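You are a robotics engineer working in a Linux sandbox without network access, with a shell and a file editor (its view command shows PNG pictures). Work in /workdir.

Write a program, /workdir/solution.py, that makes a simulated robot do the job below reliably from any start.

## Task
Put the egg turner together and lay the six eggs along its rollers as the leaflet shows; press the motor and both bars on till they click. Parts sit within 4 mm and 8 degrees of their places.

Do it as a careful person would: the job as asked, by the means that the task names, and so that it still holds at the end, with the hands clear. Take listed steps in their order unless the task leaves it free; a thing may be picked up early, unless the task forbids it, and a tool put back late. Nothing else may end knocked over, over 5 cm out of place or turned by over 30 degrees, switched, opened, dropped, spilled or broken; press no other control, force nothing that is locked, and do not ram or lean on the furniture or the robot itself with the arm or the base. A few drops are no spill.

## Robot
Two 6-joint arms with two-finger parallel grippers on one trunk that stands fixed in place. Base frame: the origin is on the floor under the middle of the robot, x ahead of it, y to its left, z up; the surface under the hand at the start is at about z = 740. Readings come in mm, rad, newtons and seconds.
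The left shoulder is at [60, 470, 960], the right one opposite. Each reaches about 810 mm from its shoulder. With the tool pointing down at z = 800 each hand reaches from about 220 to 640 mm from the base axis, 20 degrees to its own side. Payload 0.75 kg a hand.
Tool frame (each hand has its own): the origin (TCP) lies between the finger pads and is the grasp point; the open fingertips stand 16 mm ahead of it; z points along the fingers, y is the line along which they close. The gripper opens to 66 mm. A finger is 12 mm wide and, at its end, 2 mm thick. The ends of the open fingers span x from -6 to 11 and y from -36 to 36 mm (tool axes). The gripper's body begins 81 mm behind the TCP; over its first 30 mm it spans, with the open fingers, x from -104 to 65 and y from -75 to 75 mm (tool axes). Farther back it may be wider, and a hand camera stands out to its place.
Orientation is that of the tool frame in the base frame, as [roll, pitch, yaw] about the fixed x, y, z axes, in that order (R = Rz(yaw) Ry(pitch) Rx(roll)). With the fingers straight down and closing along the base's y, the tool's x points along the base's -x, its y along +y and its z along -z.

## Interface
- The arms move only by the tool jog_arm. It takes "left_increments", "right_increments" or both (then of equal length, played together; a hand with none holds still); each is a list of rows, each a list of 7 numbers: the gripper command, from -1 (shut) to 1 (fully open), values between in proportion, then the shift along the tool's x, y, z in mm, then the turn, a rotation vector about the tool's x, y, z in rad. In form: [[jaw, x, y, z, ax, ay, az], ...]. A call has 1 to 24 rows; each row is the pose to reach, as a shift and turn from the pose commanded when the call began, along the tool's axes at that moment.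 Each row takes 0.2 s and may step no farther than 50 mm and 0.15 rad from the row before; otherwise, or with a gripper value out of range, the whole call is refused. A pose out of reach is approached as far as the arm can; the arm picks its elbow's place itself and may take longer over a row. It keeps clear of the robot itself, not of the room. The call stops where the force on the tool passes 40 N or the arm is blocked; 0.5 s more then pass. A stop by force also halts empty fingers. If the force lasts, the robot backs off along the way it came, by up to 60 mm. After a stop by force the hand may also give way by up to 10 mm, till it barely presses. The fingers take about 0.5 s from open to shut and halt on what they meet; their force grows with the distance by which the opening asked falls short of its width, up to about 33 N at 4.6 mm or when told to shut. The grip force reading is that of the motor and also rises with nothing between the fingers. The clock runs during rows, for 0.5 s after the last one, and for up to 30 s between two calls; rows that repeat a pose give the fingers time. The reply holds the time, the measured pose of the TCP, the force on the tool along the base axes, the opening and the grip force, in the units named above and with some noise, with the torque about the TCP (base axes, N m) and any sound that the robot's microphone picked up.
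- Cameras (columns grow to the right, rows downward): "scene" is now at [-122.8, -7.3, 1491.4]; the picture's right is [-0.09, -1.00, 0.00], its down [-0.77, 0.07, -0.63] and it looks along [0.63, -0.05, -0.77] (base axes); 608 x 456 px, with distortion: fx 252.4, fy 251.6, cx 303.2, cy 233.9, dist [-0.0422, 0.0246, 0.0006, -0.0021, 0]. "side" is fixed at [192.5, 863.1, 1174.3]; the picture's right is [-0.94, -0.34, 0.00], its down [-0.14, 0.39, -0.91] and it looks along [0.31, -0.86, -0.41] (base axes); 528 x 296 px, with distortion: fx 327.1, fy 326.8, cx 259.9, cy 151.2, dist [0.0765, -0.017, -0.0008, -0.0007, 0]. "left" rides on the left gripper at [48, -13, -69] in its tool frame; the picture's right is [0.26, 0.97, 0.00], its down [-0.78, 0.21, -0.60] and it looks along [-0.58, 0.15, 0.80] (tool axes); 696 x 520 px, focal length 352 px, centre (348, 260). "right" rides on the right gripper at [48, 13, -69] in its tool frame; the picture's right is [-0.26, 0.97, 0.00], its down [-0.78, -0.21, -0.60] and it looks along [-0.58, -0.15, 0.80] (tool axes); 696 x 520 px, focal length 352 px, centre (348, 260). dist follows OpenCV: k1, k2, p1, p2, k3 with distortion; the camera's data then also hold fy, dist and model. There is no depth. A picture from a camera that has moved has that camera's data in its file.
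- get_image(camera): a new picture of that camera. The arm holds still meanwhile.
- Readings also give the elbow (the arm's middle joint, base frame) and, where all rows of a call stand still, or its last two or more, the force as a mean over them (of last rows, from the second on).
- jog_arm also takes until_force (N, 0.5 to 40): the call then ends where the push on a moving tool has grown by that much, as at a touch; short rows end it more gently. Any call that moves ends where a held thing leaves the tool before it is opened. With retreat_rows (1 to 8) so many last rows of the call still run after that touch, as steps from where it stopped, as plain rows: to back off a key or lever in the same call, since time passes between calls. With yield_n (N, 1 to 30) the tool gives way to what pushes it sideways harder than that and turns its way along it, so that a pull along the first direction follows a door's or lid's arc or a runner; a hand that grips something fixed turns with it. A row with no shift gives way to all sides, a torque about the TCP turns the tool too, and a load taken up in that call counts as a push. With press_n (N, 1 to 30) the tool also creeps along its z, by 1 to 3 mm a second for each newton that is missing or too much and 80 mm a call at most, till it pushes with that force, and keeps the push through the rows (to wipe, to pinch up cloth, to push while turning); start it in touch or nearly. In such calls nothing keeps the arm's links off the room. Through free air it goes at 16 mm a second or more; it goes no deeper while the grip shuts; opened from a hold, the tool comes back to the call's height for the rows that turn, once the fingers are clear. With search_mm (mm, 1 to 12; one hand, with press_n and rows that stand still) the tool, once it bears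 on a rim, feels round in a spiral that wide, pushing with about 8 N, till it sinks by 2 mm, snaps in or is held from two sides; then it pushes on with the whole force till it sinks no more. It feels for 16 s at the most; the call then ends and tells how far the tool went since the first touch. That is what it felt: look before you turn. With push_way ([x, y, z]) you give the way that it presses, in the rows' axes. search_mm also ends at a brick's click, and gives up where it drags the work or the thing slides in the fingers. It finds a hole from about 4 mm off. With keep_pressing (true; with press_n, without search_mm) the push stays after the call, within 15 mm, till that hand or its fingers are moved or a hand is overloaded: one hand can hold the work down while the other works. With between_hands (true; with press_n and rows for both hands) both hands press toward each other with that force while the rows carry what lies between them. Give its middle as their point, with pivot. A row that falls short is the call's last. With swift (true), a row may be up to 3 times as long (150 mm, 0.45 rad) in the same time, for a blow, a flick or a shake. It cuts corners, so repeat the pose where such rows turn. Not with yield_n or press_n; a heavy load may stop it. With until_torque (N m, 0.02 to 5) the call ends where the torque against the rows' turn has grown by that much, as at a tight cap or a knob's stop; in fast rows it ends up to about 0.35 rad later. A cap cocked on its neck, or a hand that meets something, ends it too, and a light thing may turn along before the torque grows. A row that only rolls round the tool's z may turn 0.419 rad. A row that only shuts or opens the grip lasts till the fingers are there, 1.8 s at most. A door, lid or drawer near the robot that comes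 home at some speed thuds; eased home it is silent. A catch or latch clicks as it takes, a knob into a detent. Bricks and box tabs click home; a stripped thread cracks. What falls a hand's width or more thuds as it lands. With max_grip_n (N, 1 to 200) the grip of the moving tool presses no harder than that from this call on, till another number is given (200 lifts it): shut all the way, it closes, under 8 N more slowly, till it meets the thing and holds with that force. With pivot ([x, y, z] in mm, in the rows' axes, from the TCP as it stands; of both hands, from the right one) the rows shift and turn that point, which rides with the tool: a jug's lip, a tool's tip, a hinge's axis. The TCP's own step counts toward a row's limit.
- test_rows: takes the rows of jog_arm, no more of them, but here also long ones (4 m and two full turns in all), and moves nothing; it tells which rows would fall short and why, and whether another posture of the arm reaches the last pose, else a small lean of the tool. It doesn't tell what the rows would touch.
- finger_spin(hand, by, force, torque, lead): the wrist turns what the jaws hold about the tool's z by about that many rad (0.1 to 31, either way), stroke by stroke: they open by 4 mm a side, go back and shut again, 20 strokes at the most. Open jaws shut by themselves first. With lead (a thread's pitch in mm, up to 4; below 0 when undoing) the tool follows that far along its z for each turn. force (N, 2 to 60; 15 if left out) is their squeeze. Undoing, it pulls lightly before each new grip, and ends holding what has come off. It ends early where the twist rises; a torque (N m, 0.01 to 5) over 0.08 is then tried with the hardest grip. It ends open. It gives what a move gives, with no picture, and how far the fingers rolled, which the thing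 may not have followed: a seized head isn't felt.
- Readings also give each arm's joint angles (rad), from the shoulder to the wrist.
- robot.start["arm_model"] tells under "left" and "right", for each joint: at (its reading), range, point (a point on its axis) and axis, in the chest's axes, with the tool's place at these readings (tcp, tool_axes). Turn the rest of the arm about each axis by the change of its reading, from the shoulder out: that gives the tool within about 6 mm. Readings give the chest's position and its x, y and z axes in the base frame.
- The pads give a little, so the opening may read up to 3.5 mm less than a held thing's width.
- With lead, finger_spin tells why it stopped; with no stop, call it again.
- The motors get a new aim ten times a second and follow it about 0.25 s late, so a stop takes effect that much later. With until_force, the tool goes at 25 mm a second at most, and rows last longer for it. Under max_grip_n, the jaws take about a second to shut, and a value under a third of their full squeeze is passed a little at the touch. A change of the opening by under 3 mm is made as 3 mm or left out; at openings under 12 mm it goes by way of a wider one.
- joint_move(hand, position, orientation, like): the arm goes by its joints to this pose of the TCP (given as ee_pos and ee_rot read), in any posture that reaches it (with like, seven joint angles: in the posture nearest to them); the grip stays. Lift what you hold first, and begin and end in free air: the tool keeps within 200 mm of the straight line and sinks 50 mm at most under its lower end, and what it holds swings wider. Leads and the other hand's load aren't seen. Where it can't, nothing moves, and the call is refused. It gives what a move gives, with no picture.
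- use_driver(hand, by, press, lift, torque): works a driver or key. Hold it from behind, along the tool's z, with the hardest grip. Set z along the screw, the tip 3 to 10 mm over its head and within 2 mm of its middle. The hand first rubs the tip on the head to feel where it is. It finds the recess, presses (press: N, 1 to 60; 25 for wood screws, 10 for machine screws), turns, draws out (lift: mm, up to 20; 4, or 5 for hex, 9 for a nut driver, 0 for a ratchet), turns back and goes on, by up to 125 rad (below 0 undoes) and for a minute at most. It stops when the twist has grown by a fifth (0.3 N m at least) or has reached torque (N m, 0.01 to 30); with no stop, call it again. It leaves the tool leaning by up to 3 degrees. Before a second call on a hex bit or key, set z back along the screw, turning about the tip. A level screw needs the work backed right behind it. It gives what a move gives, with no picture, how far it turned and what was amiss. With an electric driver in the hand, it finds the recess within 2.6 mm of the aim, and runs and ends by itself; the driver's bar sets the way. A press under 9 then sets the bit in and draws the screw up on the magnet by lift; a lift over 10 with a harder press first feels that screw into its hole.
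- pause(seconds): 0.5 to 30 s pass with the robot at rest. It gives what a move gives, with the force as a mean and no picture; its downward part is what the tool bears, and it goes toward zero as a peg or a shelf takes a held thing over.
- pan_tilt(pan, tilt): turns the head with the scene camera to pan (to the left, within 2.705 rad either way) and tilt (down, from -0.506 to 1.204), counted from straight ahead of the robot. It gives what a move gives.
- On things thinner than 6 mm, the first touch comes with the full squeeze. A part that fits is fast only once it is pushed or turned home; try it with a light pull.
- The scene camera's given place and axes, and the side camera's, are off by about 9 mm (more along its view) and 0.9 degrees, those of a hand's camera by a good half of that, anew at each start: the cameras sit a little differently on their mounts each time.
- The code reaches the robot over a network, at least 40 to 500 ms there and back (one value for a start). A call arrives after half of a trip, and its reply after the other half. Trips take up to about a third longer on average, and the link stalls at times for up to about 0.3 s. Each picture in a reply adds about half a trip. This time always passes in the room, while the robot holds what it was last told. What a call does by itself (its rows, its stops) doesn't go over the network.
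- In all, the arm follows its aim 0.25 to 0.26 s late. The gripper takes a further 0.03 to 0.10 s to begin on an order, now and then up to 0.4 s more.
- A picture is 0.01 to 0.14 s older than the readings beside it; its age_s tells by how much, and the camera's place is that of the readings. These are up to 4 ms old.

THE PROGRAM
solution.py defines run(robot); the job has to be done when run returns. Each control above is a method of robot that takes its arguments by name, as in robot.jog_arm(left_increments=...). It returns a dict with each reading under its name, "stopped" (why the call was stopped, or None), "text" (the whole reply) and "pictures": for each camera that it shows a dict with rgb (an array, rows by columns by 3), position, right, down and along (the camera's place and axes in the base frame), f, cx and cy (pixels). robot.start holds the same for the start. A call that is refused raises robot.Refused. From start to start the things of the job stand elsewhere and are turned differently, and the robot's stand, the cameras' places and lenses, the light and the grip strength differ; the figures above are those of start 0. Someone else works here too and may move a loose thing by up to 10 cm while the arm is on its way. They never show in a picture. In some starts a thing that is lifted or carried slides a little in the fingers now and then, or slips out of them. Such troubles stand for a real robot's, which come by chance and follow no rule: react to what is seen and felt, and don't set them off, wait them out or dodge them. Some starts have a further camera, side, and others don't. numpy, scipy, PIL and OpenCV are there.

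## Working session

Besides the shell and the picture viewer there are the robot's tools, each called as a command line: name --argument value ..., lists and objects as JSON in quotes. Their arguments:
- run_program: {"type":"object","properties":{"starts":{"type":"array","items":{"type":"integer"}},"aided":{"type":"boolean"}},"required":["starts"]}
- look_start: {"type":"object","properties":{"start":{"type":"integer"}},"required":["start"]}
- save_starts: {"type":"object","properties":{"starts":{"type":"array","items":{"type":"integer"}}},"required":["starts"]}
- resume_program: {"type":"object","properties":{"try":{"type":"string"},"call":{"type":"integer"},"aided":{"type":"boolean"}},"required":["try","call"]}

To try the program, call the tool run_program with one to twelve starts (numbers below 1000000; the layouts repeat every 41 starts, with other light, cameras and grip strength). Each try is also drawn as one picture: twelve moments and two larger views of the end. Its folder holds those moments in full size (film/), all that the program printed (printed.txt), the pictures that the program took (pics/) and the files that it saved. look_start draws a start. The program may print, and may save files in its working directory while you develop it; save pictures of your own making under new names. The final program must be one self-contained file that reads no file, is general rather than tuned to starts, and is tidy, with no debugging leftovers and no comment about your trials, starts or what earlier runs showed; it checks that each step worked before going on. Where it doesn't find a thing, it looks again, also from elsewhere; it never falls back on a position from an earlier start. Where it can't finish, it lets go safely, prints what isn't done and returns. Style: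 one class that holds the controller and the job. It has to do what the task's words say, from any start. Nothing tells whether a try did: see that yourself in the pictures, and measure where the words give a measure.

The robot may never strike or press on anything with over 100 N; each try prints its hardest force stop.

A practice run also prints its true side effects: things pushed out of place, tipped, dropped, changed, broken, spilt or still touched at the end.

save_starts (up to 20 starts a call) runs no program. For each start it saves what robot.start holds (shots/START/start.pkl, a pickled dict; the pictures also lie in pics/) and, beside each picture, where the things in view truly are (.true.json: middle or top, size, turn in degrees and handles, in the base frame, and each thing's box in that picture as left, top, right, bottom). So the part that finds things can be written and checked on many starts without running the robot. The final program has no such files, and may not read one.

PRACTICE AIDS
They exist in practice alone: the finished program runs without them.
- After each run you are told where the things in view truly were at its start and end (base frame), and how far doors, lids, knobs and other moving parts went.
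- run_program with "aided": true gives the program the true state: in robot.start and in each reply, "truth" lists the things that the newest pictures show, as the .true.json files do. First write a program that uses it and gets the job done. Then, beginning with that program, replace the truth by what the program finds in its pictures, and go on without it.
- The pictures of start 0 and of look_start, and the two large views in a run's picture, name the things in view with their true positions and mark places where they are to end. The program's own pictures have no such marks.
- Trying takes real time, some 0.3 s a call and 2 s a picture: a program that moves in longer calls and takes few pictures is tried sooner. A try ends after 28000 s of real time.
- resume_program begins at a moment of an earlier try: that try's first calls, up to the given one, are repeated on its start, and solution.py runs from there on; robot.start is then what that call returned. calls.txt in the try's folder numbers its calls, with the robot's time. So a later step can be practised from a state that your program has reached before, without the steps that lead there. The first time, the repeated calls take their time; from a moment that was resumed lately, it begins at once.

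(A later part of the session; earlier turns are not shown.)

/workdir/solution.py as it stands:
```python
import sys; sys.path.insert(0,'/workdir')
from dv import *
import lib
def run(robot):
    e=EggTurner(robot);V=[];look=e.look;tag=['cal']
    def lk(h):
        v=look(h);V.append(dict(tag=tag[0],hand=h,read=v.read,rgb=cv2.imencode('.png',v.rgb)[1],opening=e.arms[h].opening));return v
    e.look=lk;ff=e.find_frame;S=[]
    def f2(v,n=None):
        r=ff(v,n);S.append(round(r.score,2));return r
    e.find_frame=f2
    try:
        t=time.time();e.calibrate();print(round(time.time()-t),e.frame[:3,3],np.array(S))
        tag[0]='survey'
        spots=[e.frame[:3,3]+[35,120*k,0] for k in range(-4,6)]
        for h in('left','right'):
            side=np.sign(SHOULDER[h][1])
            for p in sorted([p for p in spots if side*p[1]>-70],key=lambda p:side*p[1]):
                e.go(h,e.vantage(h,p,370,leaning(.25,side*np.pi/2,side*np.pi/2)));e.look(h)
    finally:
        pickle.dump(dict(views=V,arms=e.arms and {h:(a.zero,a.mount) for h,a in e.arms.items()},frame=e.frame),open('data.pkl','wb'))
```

```bash
cd /workdir && ls && wc -l src/*.py && cat build.py && cat src/a_math.py src/b_shape.py
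```

```text
__pycache__
ba1.py
ba3.pkl
build.py
ck.py
cs.py
devlib.py
dt.py
dv.py
fing0.py
fing1.pkl
fing1.py
fing2.pkl
fing2.py
fing3.pkl
fing3.py
fm.py
fr1.pkl
fr1.py
fr2.pkl
fr2.py
fr2b.pkl
fr3.py
fr4.pkl
fr4.py
gb.py
geo.py
js1.py
js2.py
kin.py
ld.py
lf.py
lib.py
mont.py
old
or2.py
or3.py
ortho.py
pics
pm1.py
pm2.py
pm3.py
runs
s1.pkl
s2.pkl
shots
show.py
solution.py
src
start0
truth.py
v
  130 src/a_math.py
  122 src/b_shape.py
  131 src/c_vision.py
  135 src/d_models.py
   68 src/e_colour.py
   82 src/f_kinds.py
  184 src/g_ground.py
  267 src/m_arm.py
 1119 total
import glob,sys
def text(): return ''.join(open(f).read() for f in sorted(glob.glob('/workdir/src/*.py')))
open('/workdir/lib.py','w').write(text())
if len(sys.argv)>1:
    t=text()
    if sys.argv[1]=='dev': t+='\n\n'+open('/workdir/devhook.py').read()
    open('/workdir/solution.py','w').write(t)
from functools import lru_cache
from itertools import product
from types import SimpleNamespace as Record

import cv2
import numpy as np
from scipy.optimize import least_squares
from scipy.spatial import ConvexHull
from scipy.spatial.transform import Rotation

X, Y, Z = np.eye(3)
TABLE = 740.0
HANDS = ("left", "right")


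# ---------------------------------------------------------------- poses (4 x 4, mm)

def unit(v):
    return v / (np.linalg.norm(v, axis=-1, keepdims=True) + 1e-12)


def pose(place=(0, 0, 0), axes=None):
    out = np.eye(4)
    out[:3, 3] = place
    if axes is not None:
        out[:3, :3] = axes
    return out


def spin(vector):
    return cv2.Rodrigues(np.asarray(vector, float))[0]


def turn_of(axes):
    return Rotation.from_matrix(axes[:3, :3]).as_rotvec()


def screw(step):
    return pose(step[:3], spin(step[3:]))


def inverse(at):
    return pose(-at[:3, :3].T @ at[:3, 3], at[:3, :3].T)


def apply(at, points):
    return points @ at[:3, :3].T + at[:3, 3]


def shifted(at, by):
    return pose(at[:3, 3] + by, at[:3, :3])


def nudged(at, step):
    """Shift a pose and turn it about its own origin, both along the outer axes."""
    return pose(at[:3, 3] + step[:3], spin(step[3:]) @ at[:3, :3])


def offset(start, end):
    """The step that nudges start onto end."""
    return np.r_[end[:3, 3] - start[:3, 3], turn_of(end[:3, :3] @ start[:3, :3].T)]


def along(axis, up=Z):
    """Axes whose x is axis and whose z is as near to up as that allows."""
    axis = unit(np.asarray(axis, float))
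    side = np.cross(up, axis)
    side = unit(side if np.linalg.norm(side) > 1e-6 else np.cross(axis, X if abs(axis[0]) < 0.9 else Y))
    return np.c_[axis, side, np.cross(axis, side)]


# ---------------------------------------------------------------- arm kinematics

READ_JOINTS = [0, 1, 3, 4, 5, 6]
LOWEST = np.array([-3.05, -1.81, 0.21, -3.05, 0.05, -3.05])
HIGHEST = np.array([3.05, 1.22, 3.1, 3.05, 2.19, 3.05])
WORK_LOWEST = np.array([-1.0, -1.0, 0.45, -1.6, 0.3, -2.85])
WORK_HIGHEST = np.array([1.7, 1.19, 2.7, 1.6, 2.05, 2.85])
SHOULDER = {"left": np.array([60.0, 470, 960]), "right": np.array([60.0, -470, 960])}
MIRROR = {"left": np.array([-1, 1, 1, -1, 1, -1]), "right": np.ones(6)}
UPPER_ARM, FOREARM, HAND_LENGTH = np.array([60.0, 0, 300]), 300.0, 199.7


def forward(hand, joints):
    q = joints * MIRROR[hand]
    upper = spin(Z * q[0]) @ spin(Y * q[1])
    fore = upper @ spin(Y * q[2])
    tool = fore @ spin(Z * q[3]) @ spin(Y * q[4]) @ spin(Z * q[5])
    return pose(SHOULDER[hand] + upper @ UPPER_ARM + fore[:, 2] * FOREARM + tool[:, 2] * HAND_LENGTH, tool)


def backward(hand, tools):
    """Elbow-up joint angles for one tool pose or a stack of them; NaN where out of reach."""
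    wrist = tools[..., :3, 3] - tools[..., :3, 2] * HAND_LENGTH - SHOULDER[hand]
    span, upper = np.linalg.norm(wrist, axis=-1), np.linalg.norm(UPPER_ARM)
    yaw = np.arctan2(wrist[..., 1], wrist[..., 0])
    dip = np.arccos(wrist[..., 2] / span)
    with np.errstate(invalid="ignore"):
        shoulder = dip - np.arccos((upper ** 2 + span ** 2 - FOREARM ** 2) / (2 * upper * span))
        fore = dip + np.arccos((FOREARM ** 2 + span ** 2 - upper ** 2) / (2 * FOREARM * span))
    shoulder = shoulder - np.arctan2(UPPER_ARM[0], UPPER_ARM[2])
    cy, sy, cf, sf = np.cos(yaw), np.sin(yaw), np.cos(fore), np.sin(fore)
    rows = [np.stack(r, -1) for r in ((cy * cf, sy * cf, -sf), (-sy, cy, 0 * cy), (cy * sf, sy * sf, cf))]
    m = np.stack(rows, -2) @ tools[..., :3, :3]
    wrist_joints = (np.arctan2(m[..., 1, 2], m[..., 0, 2]), np.arccos(np.clip(m[..., 2, 2], -1, 1)),
                    np.arctan2(m[..., 2, 1], -m[..., 2, 0]))
    return np.stack([yaw, shoulder, fore - shoulder, *wrist_joints], -1) * MIRROR[hand]


def jacobian(hand, joints):
    """How the tool moves (mm, rad) for each joint."""
    now = forward(hand, joints)
    return np.array([offset(now, forward(hand, joints + 1e-5 * e)) / 1e-5 for e in np.eye(6)]).T


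def strain(hand, tools):
    """How awkward tool poses are for an arm; infinite where it cannot work."""
    q = backward(hand, tools)
    room = np.minimum(q - WORK_LOWEST, WORK_HIGHEST - q)
    with np.errstate(invalid="ignore"):
        cost = (np.maximum(1 - room / [0.3, 0.1, 0.3, 0.5, 0.3, 0.5], 0) ** 2).sum(-1) + 0.1 * q[..., 3] ** 2
        return np.where((room > 0).all(-1), cost, np.inf)


def lag(hand, joints, sense):
    """How far the joints rest beyond their command, by sag and by friction against the sense of their last motion."""
    reach = np.linalg.norm(forward(hand, joints)[:2, 3] - SHOULDER[hand][:2])
    band = np.array([4, 1 + 0.035 * reach, 4, 3, 3, 5])
    sag = np.array([0, 3 + band[1], 8 * np.sin(joints[1] + joints[2]), 0, 0, 0])
    return (sag - band * sense) / 1000


# ---------------------------------------------------------------- shapes made of convex pieces

MOST_FACES = 16


def convex(corners, step=2.5):
    """A convex piece: its face planes, and points along its edges with the two faces that meet there."""
    corners = np.asarray(corners, float)
    hull = ConvexHull(corners)
    edges = []
    for a, (face, others) in enumerate(zip(hull.simplices, hull.neighbors)):
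        for k, b in enumerate(others):
            normals = hull.equations[[a, b], :3]
            if a < b and normals[0] @ normals[1] < 0.97:
                start, end = corners[np.sort(np.delete(face, k))]
                count = max(1, int(np.linalg.norm(end - start) / step + 0.37))
                edges += [(start + (end - start) * (i + 0.5) / count, unit(end - start), *normals) for i in range(count)]
    return Record(corners=[corners], planes=[np.unique(hull.equations.round(5), axis=0)],
                  edges=np.array(edges), rims=np.zeros((0, 2, 3)), walls=np.zeros((0, 9)))


def box(xs, ys, zs):
    return convex(list(product(xs, ys, zs)))


def circle(at, place, radius, step=2.0):
    angles = np.linspace(0, 2 * np.pi, max(12, int(2 * np.pi * radius / step + 0.37)), endpoint=False)
    out = np.c_[0 * angles, np.cos(angles), np.sin(angles)]
    return np.stack([apply(at, out * radius + X * place), np.cross(X, out) @ at[:3, :3].T], 1)


def lathe(profile, at=np.eye(4), rims=(), smooth=False, step=2.0):
    """A body of revolution about the x axis of at. Profile and extra rims are (x, radius) pairs."""
    profile = np.array(profile, float)
    around = np.linspace(0, 2 * np.pi, MOST_FACES - 2, endpoint=False)
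    out = np.c_[0 * around, np.cos(around), np.sin(around)]
    piece = Record(corners=[], planes=[], edges=np.zeros((0, 4, 3)), walls=[])
    for (x0, r0), (x1, r1) in zip(profile, profile[1:]):
        if x1 > x0:
            piece.corners.append(apply(at, np.r_[out * r0 + X * x0, out * r1 + X * x1]))
            piece.planes.append(np.unique(ConvexHull(piece.corners[-1]).equations.round(4), axis=0))
            count = max(1, int(np.hypot(x1 - x0, r1 - r0) / step + 0.37))
            for share in (np.arange(count) + 0.5) / count:
                middle = apply(at, X * (x0 + (x1 - x0) * share))
                piece.walls.append([*middle, *at[:3, 0], r0 + (r1 - r0) * share, (r1 - r0) / (x1 - x0), 0])
    rings = [circle(at, *rim) for rim in [*rims, *([] if smooth else profile)]]
    piece.rims, piece.walls = np.concatenate([np.zeros((0, 2, 3)), *rings]), np.array(piece.walls)
    return piece


def upright(x, y, z=0):
    return pose((x, y, z), along(Z, -X))


def solids_of(corners, planes):
    faces = np.tile([0.0, 0, 0, -1e3], (len(planes), max(map(len, planes)), 1))
    for slot, own in zip(faces, planes):
        slot[:len(own)] = own
    middles = np.array([(c.min(0) + c.max(0)) / 2 for c in corners])
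    radii = np.array([np.linalg.norm(c - m, axis=1).max() for c, m in zip(corners, middles)])
    return Record(faces=faces, middles=middles, radii=radii)


def shape(*pieces, marks=()):
    """Join pieces; edges that a neighbouring piece continues flush are no edges of the whole."""
    corners = [c for piece in pieces for c in piece.corners]
    solids = solids_of(corners, [p for piece in pieces for p in piece.planes])
    edges = np.concatenate([piece.edges for piece in pieces])
    if len(edges):
        at, first, second = edges[:, 0], edges[:, 2], edges[:, 3]
        one, other, both = (distance(solids, at + 0.3 * unit(way)) < 0
                            for way in (first - second, second - first, first + second))
        edges = edges[((one == other) & ~both) | ((one != other) & both)]
    lines = np.concatenate([edges[:, :2], *[piece.rims for piece in pieces], *marks])
    return Record(solids=solids, lines=lines, walls=np.concatenate([piece.walls for piece in pieces]),
                  corners=np.concatenate(corners), hulls=corners)


def distance(solids, points, beyond=30.0):
    """How far each point lies outside the solids (never overestimated, capped at beyond)."""
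    gaps = np.linalg.norm(points[:, None] - solids.middles, axis=2) - solids.radii
    point, solid = np.nonzero(gaps < beyond)
    faces = solids.faces[solid]
    out = np.full(len(points), beyond)
    depth = (np.einsum("nmk,nk->nm", faces[..., :3], points[point]) + faces[..., 3]).max(1)
    np.minimum.at(out, point, np.maximum(depth, gaps[point, solid]))
    return out


def hidden(solids, eye, points, skin=0.25):
    """Which points have a solid between them and the eye."""
    rays, to_middle = unit(points - eye), solids.middles - eye
    aside = (to_middle ** 2).sum(1) - (rays @ to_middle.T) ** 2
    point, solid = np.nonzero(aside < solids.radii ** 2)
    faces = solids.faces[solid]
    at_eye = (solids.faces[..., :3] @ eye + solids.faces[..., 3])[solid] + skin
    at_point = np.einsum("nmk,nk->nm", faces[..., :3], points[point]) + faces[..., 3] + skin
    cross = at_point / (at_point - at_eye + 1e-9)
    enter = np.where(at_point > 0, np.where(at_eye > 0, 2, cross), 0).max(1)
    leave = np.where((at_point <= 0) & (at_eye > 0), cross, 1).min(1)
    out = np.zeros(len(points), bool)
    out[point[enter < leave]] = True
    return out


def outline(model, eye):
    """Points and directions of all the lines that a shape shows to an eye, hidden ones included."""
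    middle, axis, radius, slope = model.walls[:, :3], model.walls[:, 3:6], model.walls[:, 6:7], model.walls[:, 7:8]
    ahead = ((eye - middle) * axis).sum(1, keepdims=True)
    toward = eye - middle - ahead * axis
    cos = (radius + slope * ahead) / (np.linalg.norm(toward, axis=1, keepdims=True) + 1e-9)
    grazed = np.abs(cos[:, 0]) < 1
    toward, sin = unit(toward), np.sqrt(1 - np.minimum(cos ** 2, 1))
    lines = [model.lines]
    for side in (-1, 1):
        out = cos * toward + side * sin * np.cross(axis, toward)
        points = middle + radius * out
        lines.append(np.stack([points, unit(np.cross(out - slope * axis, points - eye))], 1)[grazed])
    lines = np.concatenate(lines)
    return lines[:, 0], lines[:, 1]
```

```bash
cd /workdir && cat src/c_vision.py src/d_models.py
```

```text
# ---------------------------------------------------------------- fitting shapes to pictures

FOCAL, CENTRE, SIZE = 352.0, np.array([348.0, 260.0]), (696, 520)


def pixels(points):
    return points[..., :2] / np.maximum(points[..., 2:], 1.0) * FOCAL + CENTRE


def sample(image, spots):
    spots = np.ascontiguousarray(spots, np.float32)
    flat = spots if spots.ndim == 3 else spots[:, None]
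    values = cv2.remap(image, flat, None, cv2.INTER_LINEAR, borderMode=cv2.BORDER_REPLICATE)
    return values if spots.ndim == 3 else values[:, 0]


def slopes(image, blur=0.8):
    image = cv2.GaussianBlur(image, (0, 0), blur)
    return cv2.Sobel(image, cv2.CV_32F, 1, 0, scale=1 / 8), cv2.Sobel(image, cv2.CV_32F, 0, 1, scale=1 / 8)


def make_view(rgb, camera, blocked=None):
    tone = np.sqrt(rgb.astype(np.float32) + 10) * 16
    blocked = np.zeros(rgb.shape[:2], np.uint8) if blocked is None else blocked.copy()
    blocked[:2], blocked[-2:], blocked[:, :2], blocked[:, -2:] = 1, 1, 1, 1
    return Record(rgb=rgb, camera=camera, slopes=slopes(tone), blocked=blocked, maps={})


def silhouette(model, seen, grow=0):
    """The mask of a shape whose pose in the camera's axes is seen."""
    mask = np.zeros(SIZE[::-1], np.uint8)
    for hull in model.hulls:
        points = apply(seen, hull)
        front, back = points[points[:, 2] > 2], points[points[:, 2] <= 2]
        if len(front):
            share = (front[:, None, 2:] - 2) / (front[:, None, 2:] - back[:, 2:])
            cut = (front[:, None] + share * (back - front[:, None])).reshape(-1, 3)
            polygon = cv2.convexHull(pixels(np.r_[front, cut]).astype(np.float32))
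            cv2.fillConvexPoly(mask, np.round(polygon * 8).astype(np.int32), 1, shift=3)
    return cv2.dilate(mask, np.ones((2 * grow + 1,) * 2, np.uint8)) if grow else mask


def contour(model, at, view, others=(), most=900):
    """The visible line points of a shape: in its own axes, in pixels, and their normals in the picture."""
    seen = inverse(view.camera) @ at
    eye = inverse(seen)[:3, 3]
    points, ways = outline(model, eye)
    ahead = apply(seen, points)
    spots = pixels(ahead)
    ways = pixels(ahead + 0.1 * ways @ seen[:3, :3].T) - spots
    column, row = np.clip(spots.round().astype(int), 0, np.array(SIZE) - 1).T
    index = np.nonzero((ahead[:, 2] > 10) & (view.blocked[row, column] == 0)
                       & (np.linalg.norm(ways, axis=1) * ahead[:, 2] > 0.02 * FOCAL))[0]
    index = index[::len(index) // (2 * most) + 1]
    index = index[~hidden(model.solids, eye, points[index])]
    for other, other_at in others:
        index = index[~hidden(other.solids, apply(inverse(other_at), view.camera[:3, 3]),
                              apply(inverse(other_at) @ at, points[index]), skin=-0.5)]
    return Record(index=index, points=points[index], spots=spots[index], depth=ahead[index, 2],
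                  normals=unit(ways[index])[:, ::-1] * [1, -1], eye=eye, seen=seen)


def outward(model, line):
    """+1 or -1 where a line point lies on the silhouette and its normal points out or in, else 0."""
    aside = 0.9 * line.normals @ line.seen[:2, :3]
    hits = [hidden(model.solids, line.eye, line.eye + 4 * (line.points + side * aside - line.eye), 0) for side in (-1, 1)]
    return hits[0].astype(int) - hits[1]


def edge_profiles(view, line, reach, tinted=None, signs=None):
    """Edge strength along each normal, and where its peaks lie."""
    steps = np.arange(-reach - 1, reach + 2)
    path = line.spots[:, None] + line.normals[:, None] * steps[:, None]
    beside = line.normals[:, None, ::-1] * [1, -1]
    across = 0
    for shift in (-1.5, 0, 1.5):
        dx, dy = (sample(s, path + shift * beside).reshape(*path.shape[:2], -1) for s in tinted or view.slopes)
        across = across + (dx * line.normals[:, None, :1] + dy * line.normals[:, None, 1:]) / 3
    strength = np.maximum(-signs[:, None] * across[..., 0], 0) if tinted else np.linalg.norm(across, axis=2)
    before, middle, after = strength[:, :-2], strength[:, 1:-1], strength[:, 2:]
    peak = (middle >= before) & (middle > after) & (middle > 1.2) & (sample(view.blocked, path[:, 1:-1]) == 0)
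    where = steps[1:-1] + 0.5 * (before - after) / np.minimum(before - 2 * middle + after, -1e-6)
    return np.where(peak, where, 0), np.where(peak, np.minimum(middle / 8, 1), 0)


def matches(where, strength, expected, spread):
    """Softly assign each line point to the edges near its expected offset."""
    odds = strength * np.exp(-0.5 * ((where - expected[:, None]) / spread) ** 2)
    total = odds.sum(1)
    return (odds * where).sum(1) / (total + 1e-9), total / (total + 0.25)


def fit(model, at, views, loose, reaches=(12, 5, 3), others=(), colour=None, axes=np.eye(3), prior=None):
    """Move a shape onto its edges in pictures. Loose says how far (mm, rad) it may be from prior along axes.

    With a colour, only the silhouette in that colour's map counts. The result holds the pose, the share of the
    visible lines that found an edge, their number, and the information that they give about the pose.
    """
    prior = at if prior is None else prior
    turn = np.kron(np.eye(2), axes)
    stiffness = turn @ np.diag(1 / np.square(loose)) @ turn.T
    result = Record(at=at, score=0.0, count=0, information=np.zeros((6, 6)))
    for reach in reaches:
        lines = []
        for view in views:
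            line = contour(model, at, view, others, 900 // len(views))
            signs = outward(model, line) if colour and len(line.index) else np.ones(len(line.index))
            keep = signs != 0
            if keep.sum() >= 8:
                line = Record(points=line.points[keep], spots=line.spots[keep], normals=line.normals[keep])
                profiles = edge_profiles(view, line, reach, colour and tint(view, colour), signs[keep])
                lines.append((line.points, line.spots, line.normals, np.tile(view.camera, (keep.sum(), 1, 1)), *profiles))
        if not lines:
            return result
        points, spots, normals, cameras, where, strength = map(np.concatenate, zip(*lines))
        for spread in np.geomspace(reach / 1.6, max(reach / 4, 0.8), 6):
            world = apply(at, points)
            ahead = np.einsum("nij,ni->nj", cameras[:, :3, :3], world - cameras[:, :3, 3])
            now = ((pixels(ahead) - spots) * normals).sum(1)
            target, weight = matches(where, strength, now, spread)
            push = np.c_[normals, -(normals * ahead[:, :2]).sum(1) / ahead[:, 2]] * FOCAL / ahead[:, 2:]
            push = np.einsum("nij,nj->ni", cameras[:, :3, :3], push)
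            rates = np.c_[push, np.cross(world - at[:3, 3], push)]
            information = rates.T @ (rates * weight[:, None]) / (4 + spread ** 2)
            pull = rates.T @ (weight * (target - now)) / (4 + spread ** 2)
            at = nudged(at, np.linalg.solve(information + stiffness, 1.3 * pull + stiffness @ offset(at, prior)))
        found = (strength * (np.abs(where - now[:, None]) < 1.3)).max(1)
        result = Record(at=at, score=np.minimum(found / 0.3, 1).mean(), count=len(found), information=information)
    return result


# ---------------------------------------------------------------- the gripper

MOUNT = {"left": pose((49.5, -12.7, -69.9), spin((-0.5442, -0.4188, 1.2636))),
         "right": pose((48.3, 13.2, -69.9), spin((-0.4484, -0.5826, 1.7584)))}
FULL_OPENING = 66.0
PAD = np.array([3.5, 0, 16])


def stroke(start, end, count):
    start, end = np.array(start, float), np.array(end, float)
    return np.array([(start + (end - start) * (i + 0.5) / count, unit(end - start)) for i in range(count)])


@lru_cache(maxsize=None)
def fingers(opening):
    """Both wedge-shaped fingers; only the lines that show well in the hand's camera are kept."""
    pieces, marks = [], []
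    for side in (-1, 1):
        points = np.array([(-1.5, 0, 15.24), (8.52, 0, 15.48), (-1.5, 1.55, 15.24), (8.52, 1.55, 15.48),
                           (-20.88, 5.37, -39.24), (18.88, 5.56, -38.28), (-20.88, 26, -39.24), (18.88, 26, -38.28),
                           (2.22, 1.76, -2.22), (-10.88, 5.37, -39.0), (9.26, 5.56, -38.51)])
        points = (points + Y * opening / 2) * [1, side, 1]
        marks += [stroke(points[a], points[b], count)
                  for a, b, count in ((0, 1, 20), (1, 3, 3), (0, 4, 40), (1, 5, 40), (3, 7, 40), (8, 9, 24), (8, 10, 24))]
        root = [(x, side * (opening / 2 + y), z) for x, z in ((-21, -38), (19, -38), (-30, -81), (32, -50), (36, -81))
                for y in (5, 36)]
        pieces += [convex(points[:8]), convex(root)]
    for piece in pieces:
        piece.edges = piece.edges[:0]
    return shape(*pieces, marks=marks)


def wire(corners, step):
    """Points along the lines between every two of some corners."""
    corners = np.array(corners, float)
    return np.concatenate([np.linspace(a, b, int(np.linalg.norm(b - a) / step) + 2)
                           for k, a in enumerate(corners) for b in corners[:k]])


def finger_points():
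    """Points on the finger on the +y side when shut: close together on its end, farther apart on the rest."""
    def ring(back):
        return [(3.5 + side * (5 + 0.28 * back), y, 16 - back) for side in (-1, 0, 1) for y in (0.1 * back, 1.6 + 0.45 * back)]

    end = [point for back in (0, 2, 4.5, 7.5, 11, 15, 19, 24, 29) for point in ring(back)]
    end += [(x, y, 16) for x in (1, 6) for y in (0, 1.6)]
    rest = [point for back in range(35, 72, 7) for point in ring(back)]
    return np.array(end), np.r_[rest, [(x, 28, z) for x in (-26, -13, 0, 13, 26) for z in (-56, -66)]]


FINGER_END, FINGER_REST = finger_points()
BODY = np.concatenate([*(wire([(x, -75, z), (x, 75, z)], 11) for x in (-24, 22) for z in (-74, -105)),
                       *(wire([(-24, y, z), (22, y, z)], 12) for y in (-75, 75) for z in (-74, -90, -105)),
                       *(wire([(x, -28, z), (x, 28, z)], 12) for x, z in ((44, -64), (65, -74), (62, -92), (-60, -105),
                                                                       (-92, -93), (-106, -105), (-106, -135))),
                       circle(upright(0, 0), -160, 48, 25)[:, 0]])


# ---------------------------------------------------------------- the parts, each in its own axes

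FLOOR, AXLE_HEIGHT, WALL_HEIGHT, GEAR_LINE = 8.0, 28.0, 36.0, 58.4
SLOTS = -70.0 + 28 * np.arange(7)
MOTOR_SLOT = -98.0
TUBE = (95.2, 74.2)
FAR_PEGS = ((GEAR_LINE, -122.2, 44.3), (GEAR_LINE, 122.2, 44.3))
NEAR_PEGS = ((-104.3, -91.2, 36.5), (-104.3, 119.2, 36.5))


def wall(x, ends, slots):
    cuts = [ends[0], *(y + side for y in slots for side in (-4.45, 4.45)), ends[1]]
    xs = (x - 3.08, x + 3.08)
    return [box(xs, ends, (FLOOR, 24)), *(box(xs, cuts[k:k + 2], (24, WALL_HEIGHT)) for k in range(0, len(cuts), 2))]


def build_frame():
    pieces = [box((-115.2, 115), (-132.1, 132.1), (0, FLOOR)), *wall(-103.25, (-91, 119), SLOTS[::2]),
              *wall(GEAR_LINE - 10, (-115.2, 115.2), SLOTS), *wall(GEAR_LINE + 10, (-115.2, 115.2), [MOTOR_SLOT, *SLOTS])]
    for x, y, z in FAR_PEGS + NEAR_PEGS:
        pieces += [box((x - 7.85, x + 7.85), (y - 7, y + 7), (FLOOR, z)),
                   lathe([(0, 3.8), (9.8, 3.8), (11.3, 2.3)], upright(x, y, z))]
    pieces.append(lathe([(FLOOR, 10), (34, 10)], upright(*TUBE), rims=[(34, 6.2), (32.1, 4.3)]))
    pieces += [box(xs, ys, (FLOOR, 13.6)) for xs, ys in (((71.5, 113.6), (-124.3, -120.5)), ((71.5, 113.6), (-75.5, -71.7)),
                                                        ((109.8, 113.6), (-124.3, -71.7)))]
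    return shape(*pieces)


def build_holders():
    """The roller rack, the gear rack, the egg board and the thermometer's stand, which are screwed down as a set."""
    pieces = [box((-124.7, 67.9), (175.2, 375.4), (0, FLOOR)), box((102.2, 142.6), (185.8, 366.2), (0, FLOOR)),
              box((-35, 113), (-372.4, -168.4), (0, FLOOR)), box((-137, -85), (-346.2, -294.2), (0, FLOOR)),
              lathe([(FLOOR, 10.9), (34, 10.9)], upright(-111, -320.2), rims=[(34, 4.9)])]
    for x in (-110.6, 41, 61.1):
        pieces += wall(x, (179.1, 371.5), 203.3 + 48 * np.arange(4))
    for x in (112.4, 132.4):
        pieces += wall(x, (200, 352), (218, 276, 334))
    pieces += [box((x - 20, x + 20), (y - 2.5, y + 2.5), (FLOOR, 12.5)) for x in (0, 78) for y in -353.3 + 33.15 * np.arange(6)]
    return shape(*pieces)


def rod(start, end, radius, **options):
    return lathe([(start, radius), (end, radius)], **options)


def build_roller():
    flanges = (-73.6, -8.05, 57.6)
    feet = [(x + side * 1.5, 14.4) for x in flanges for side in (-1, 1)][1:-1]
    return shape(rod(-90, -75.1, 3.97), rod(59.1, 90.3, 3.97), rod(-73.6, 57.6, 14.1, smooth=True, rims=feet),
                 rod(70.6, 81.6, 15), *(rod(x - 1.48, x + 1.48, 18) for x in flanges))


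def build_motor():
    body = convex([(x * (17 - cut), y * (22 - cut), z) for x in (-1, 1) for y in (-1, 1) for cut, z in ((0, 0), (0, 40), (2, 42))])
    label = [(-9.1, -15.1, 42), (9.1, -15.1, 42), (9.1, 15.1, 42), (-9.1, 15.1, 42)]
    shaft = pose((0, 0, 20))
    return shape(body, rod(-39.4, -28.7, 14.8, at=shaft), rod(-28.7, -17, 2.9, at=shaft, smooth=True),
                 marks=[stroke(label[k - 1], label[k], 14) for k in range(4)])


def build_bar(half_width, pegs):
    holes = (pegs[1][1] - pegs[0][1]) / 2
    half_length = holes + (10 if half_width > 10 else 8)
    return shape(box((-half_width, half_width), (-half_length, half_length), (0, 14.6)),
                 marks=[circle(upright(0, side * holes), 14.6, 4.1) for side in (-1, 1)])


def build_egg():
    """The pointed end lies toward +x."""
    angles = np.linspace(0.06, np.pi - 0.06, 21)
    x = -np.cos(angles)
    return shape(lathe(np.c_[26.5 * x, 19.85 * np.sin(angles) * (1 - 0.16 * x + 0.04 * x * x)], smooth=True))


FRAME, HOLDERS = build_frame(), build_holders()
```

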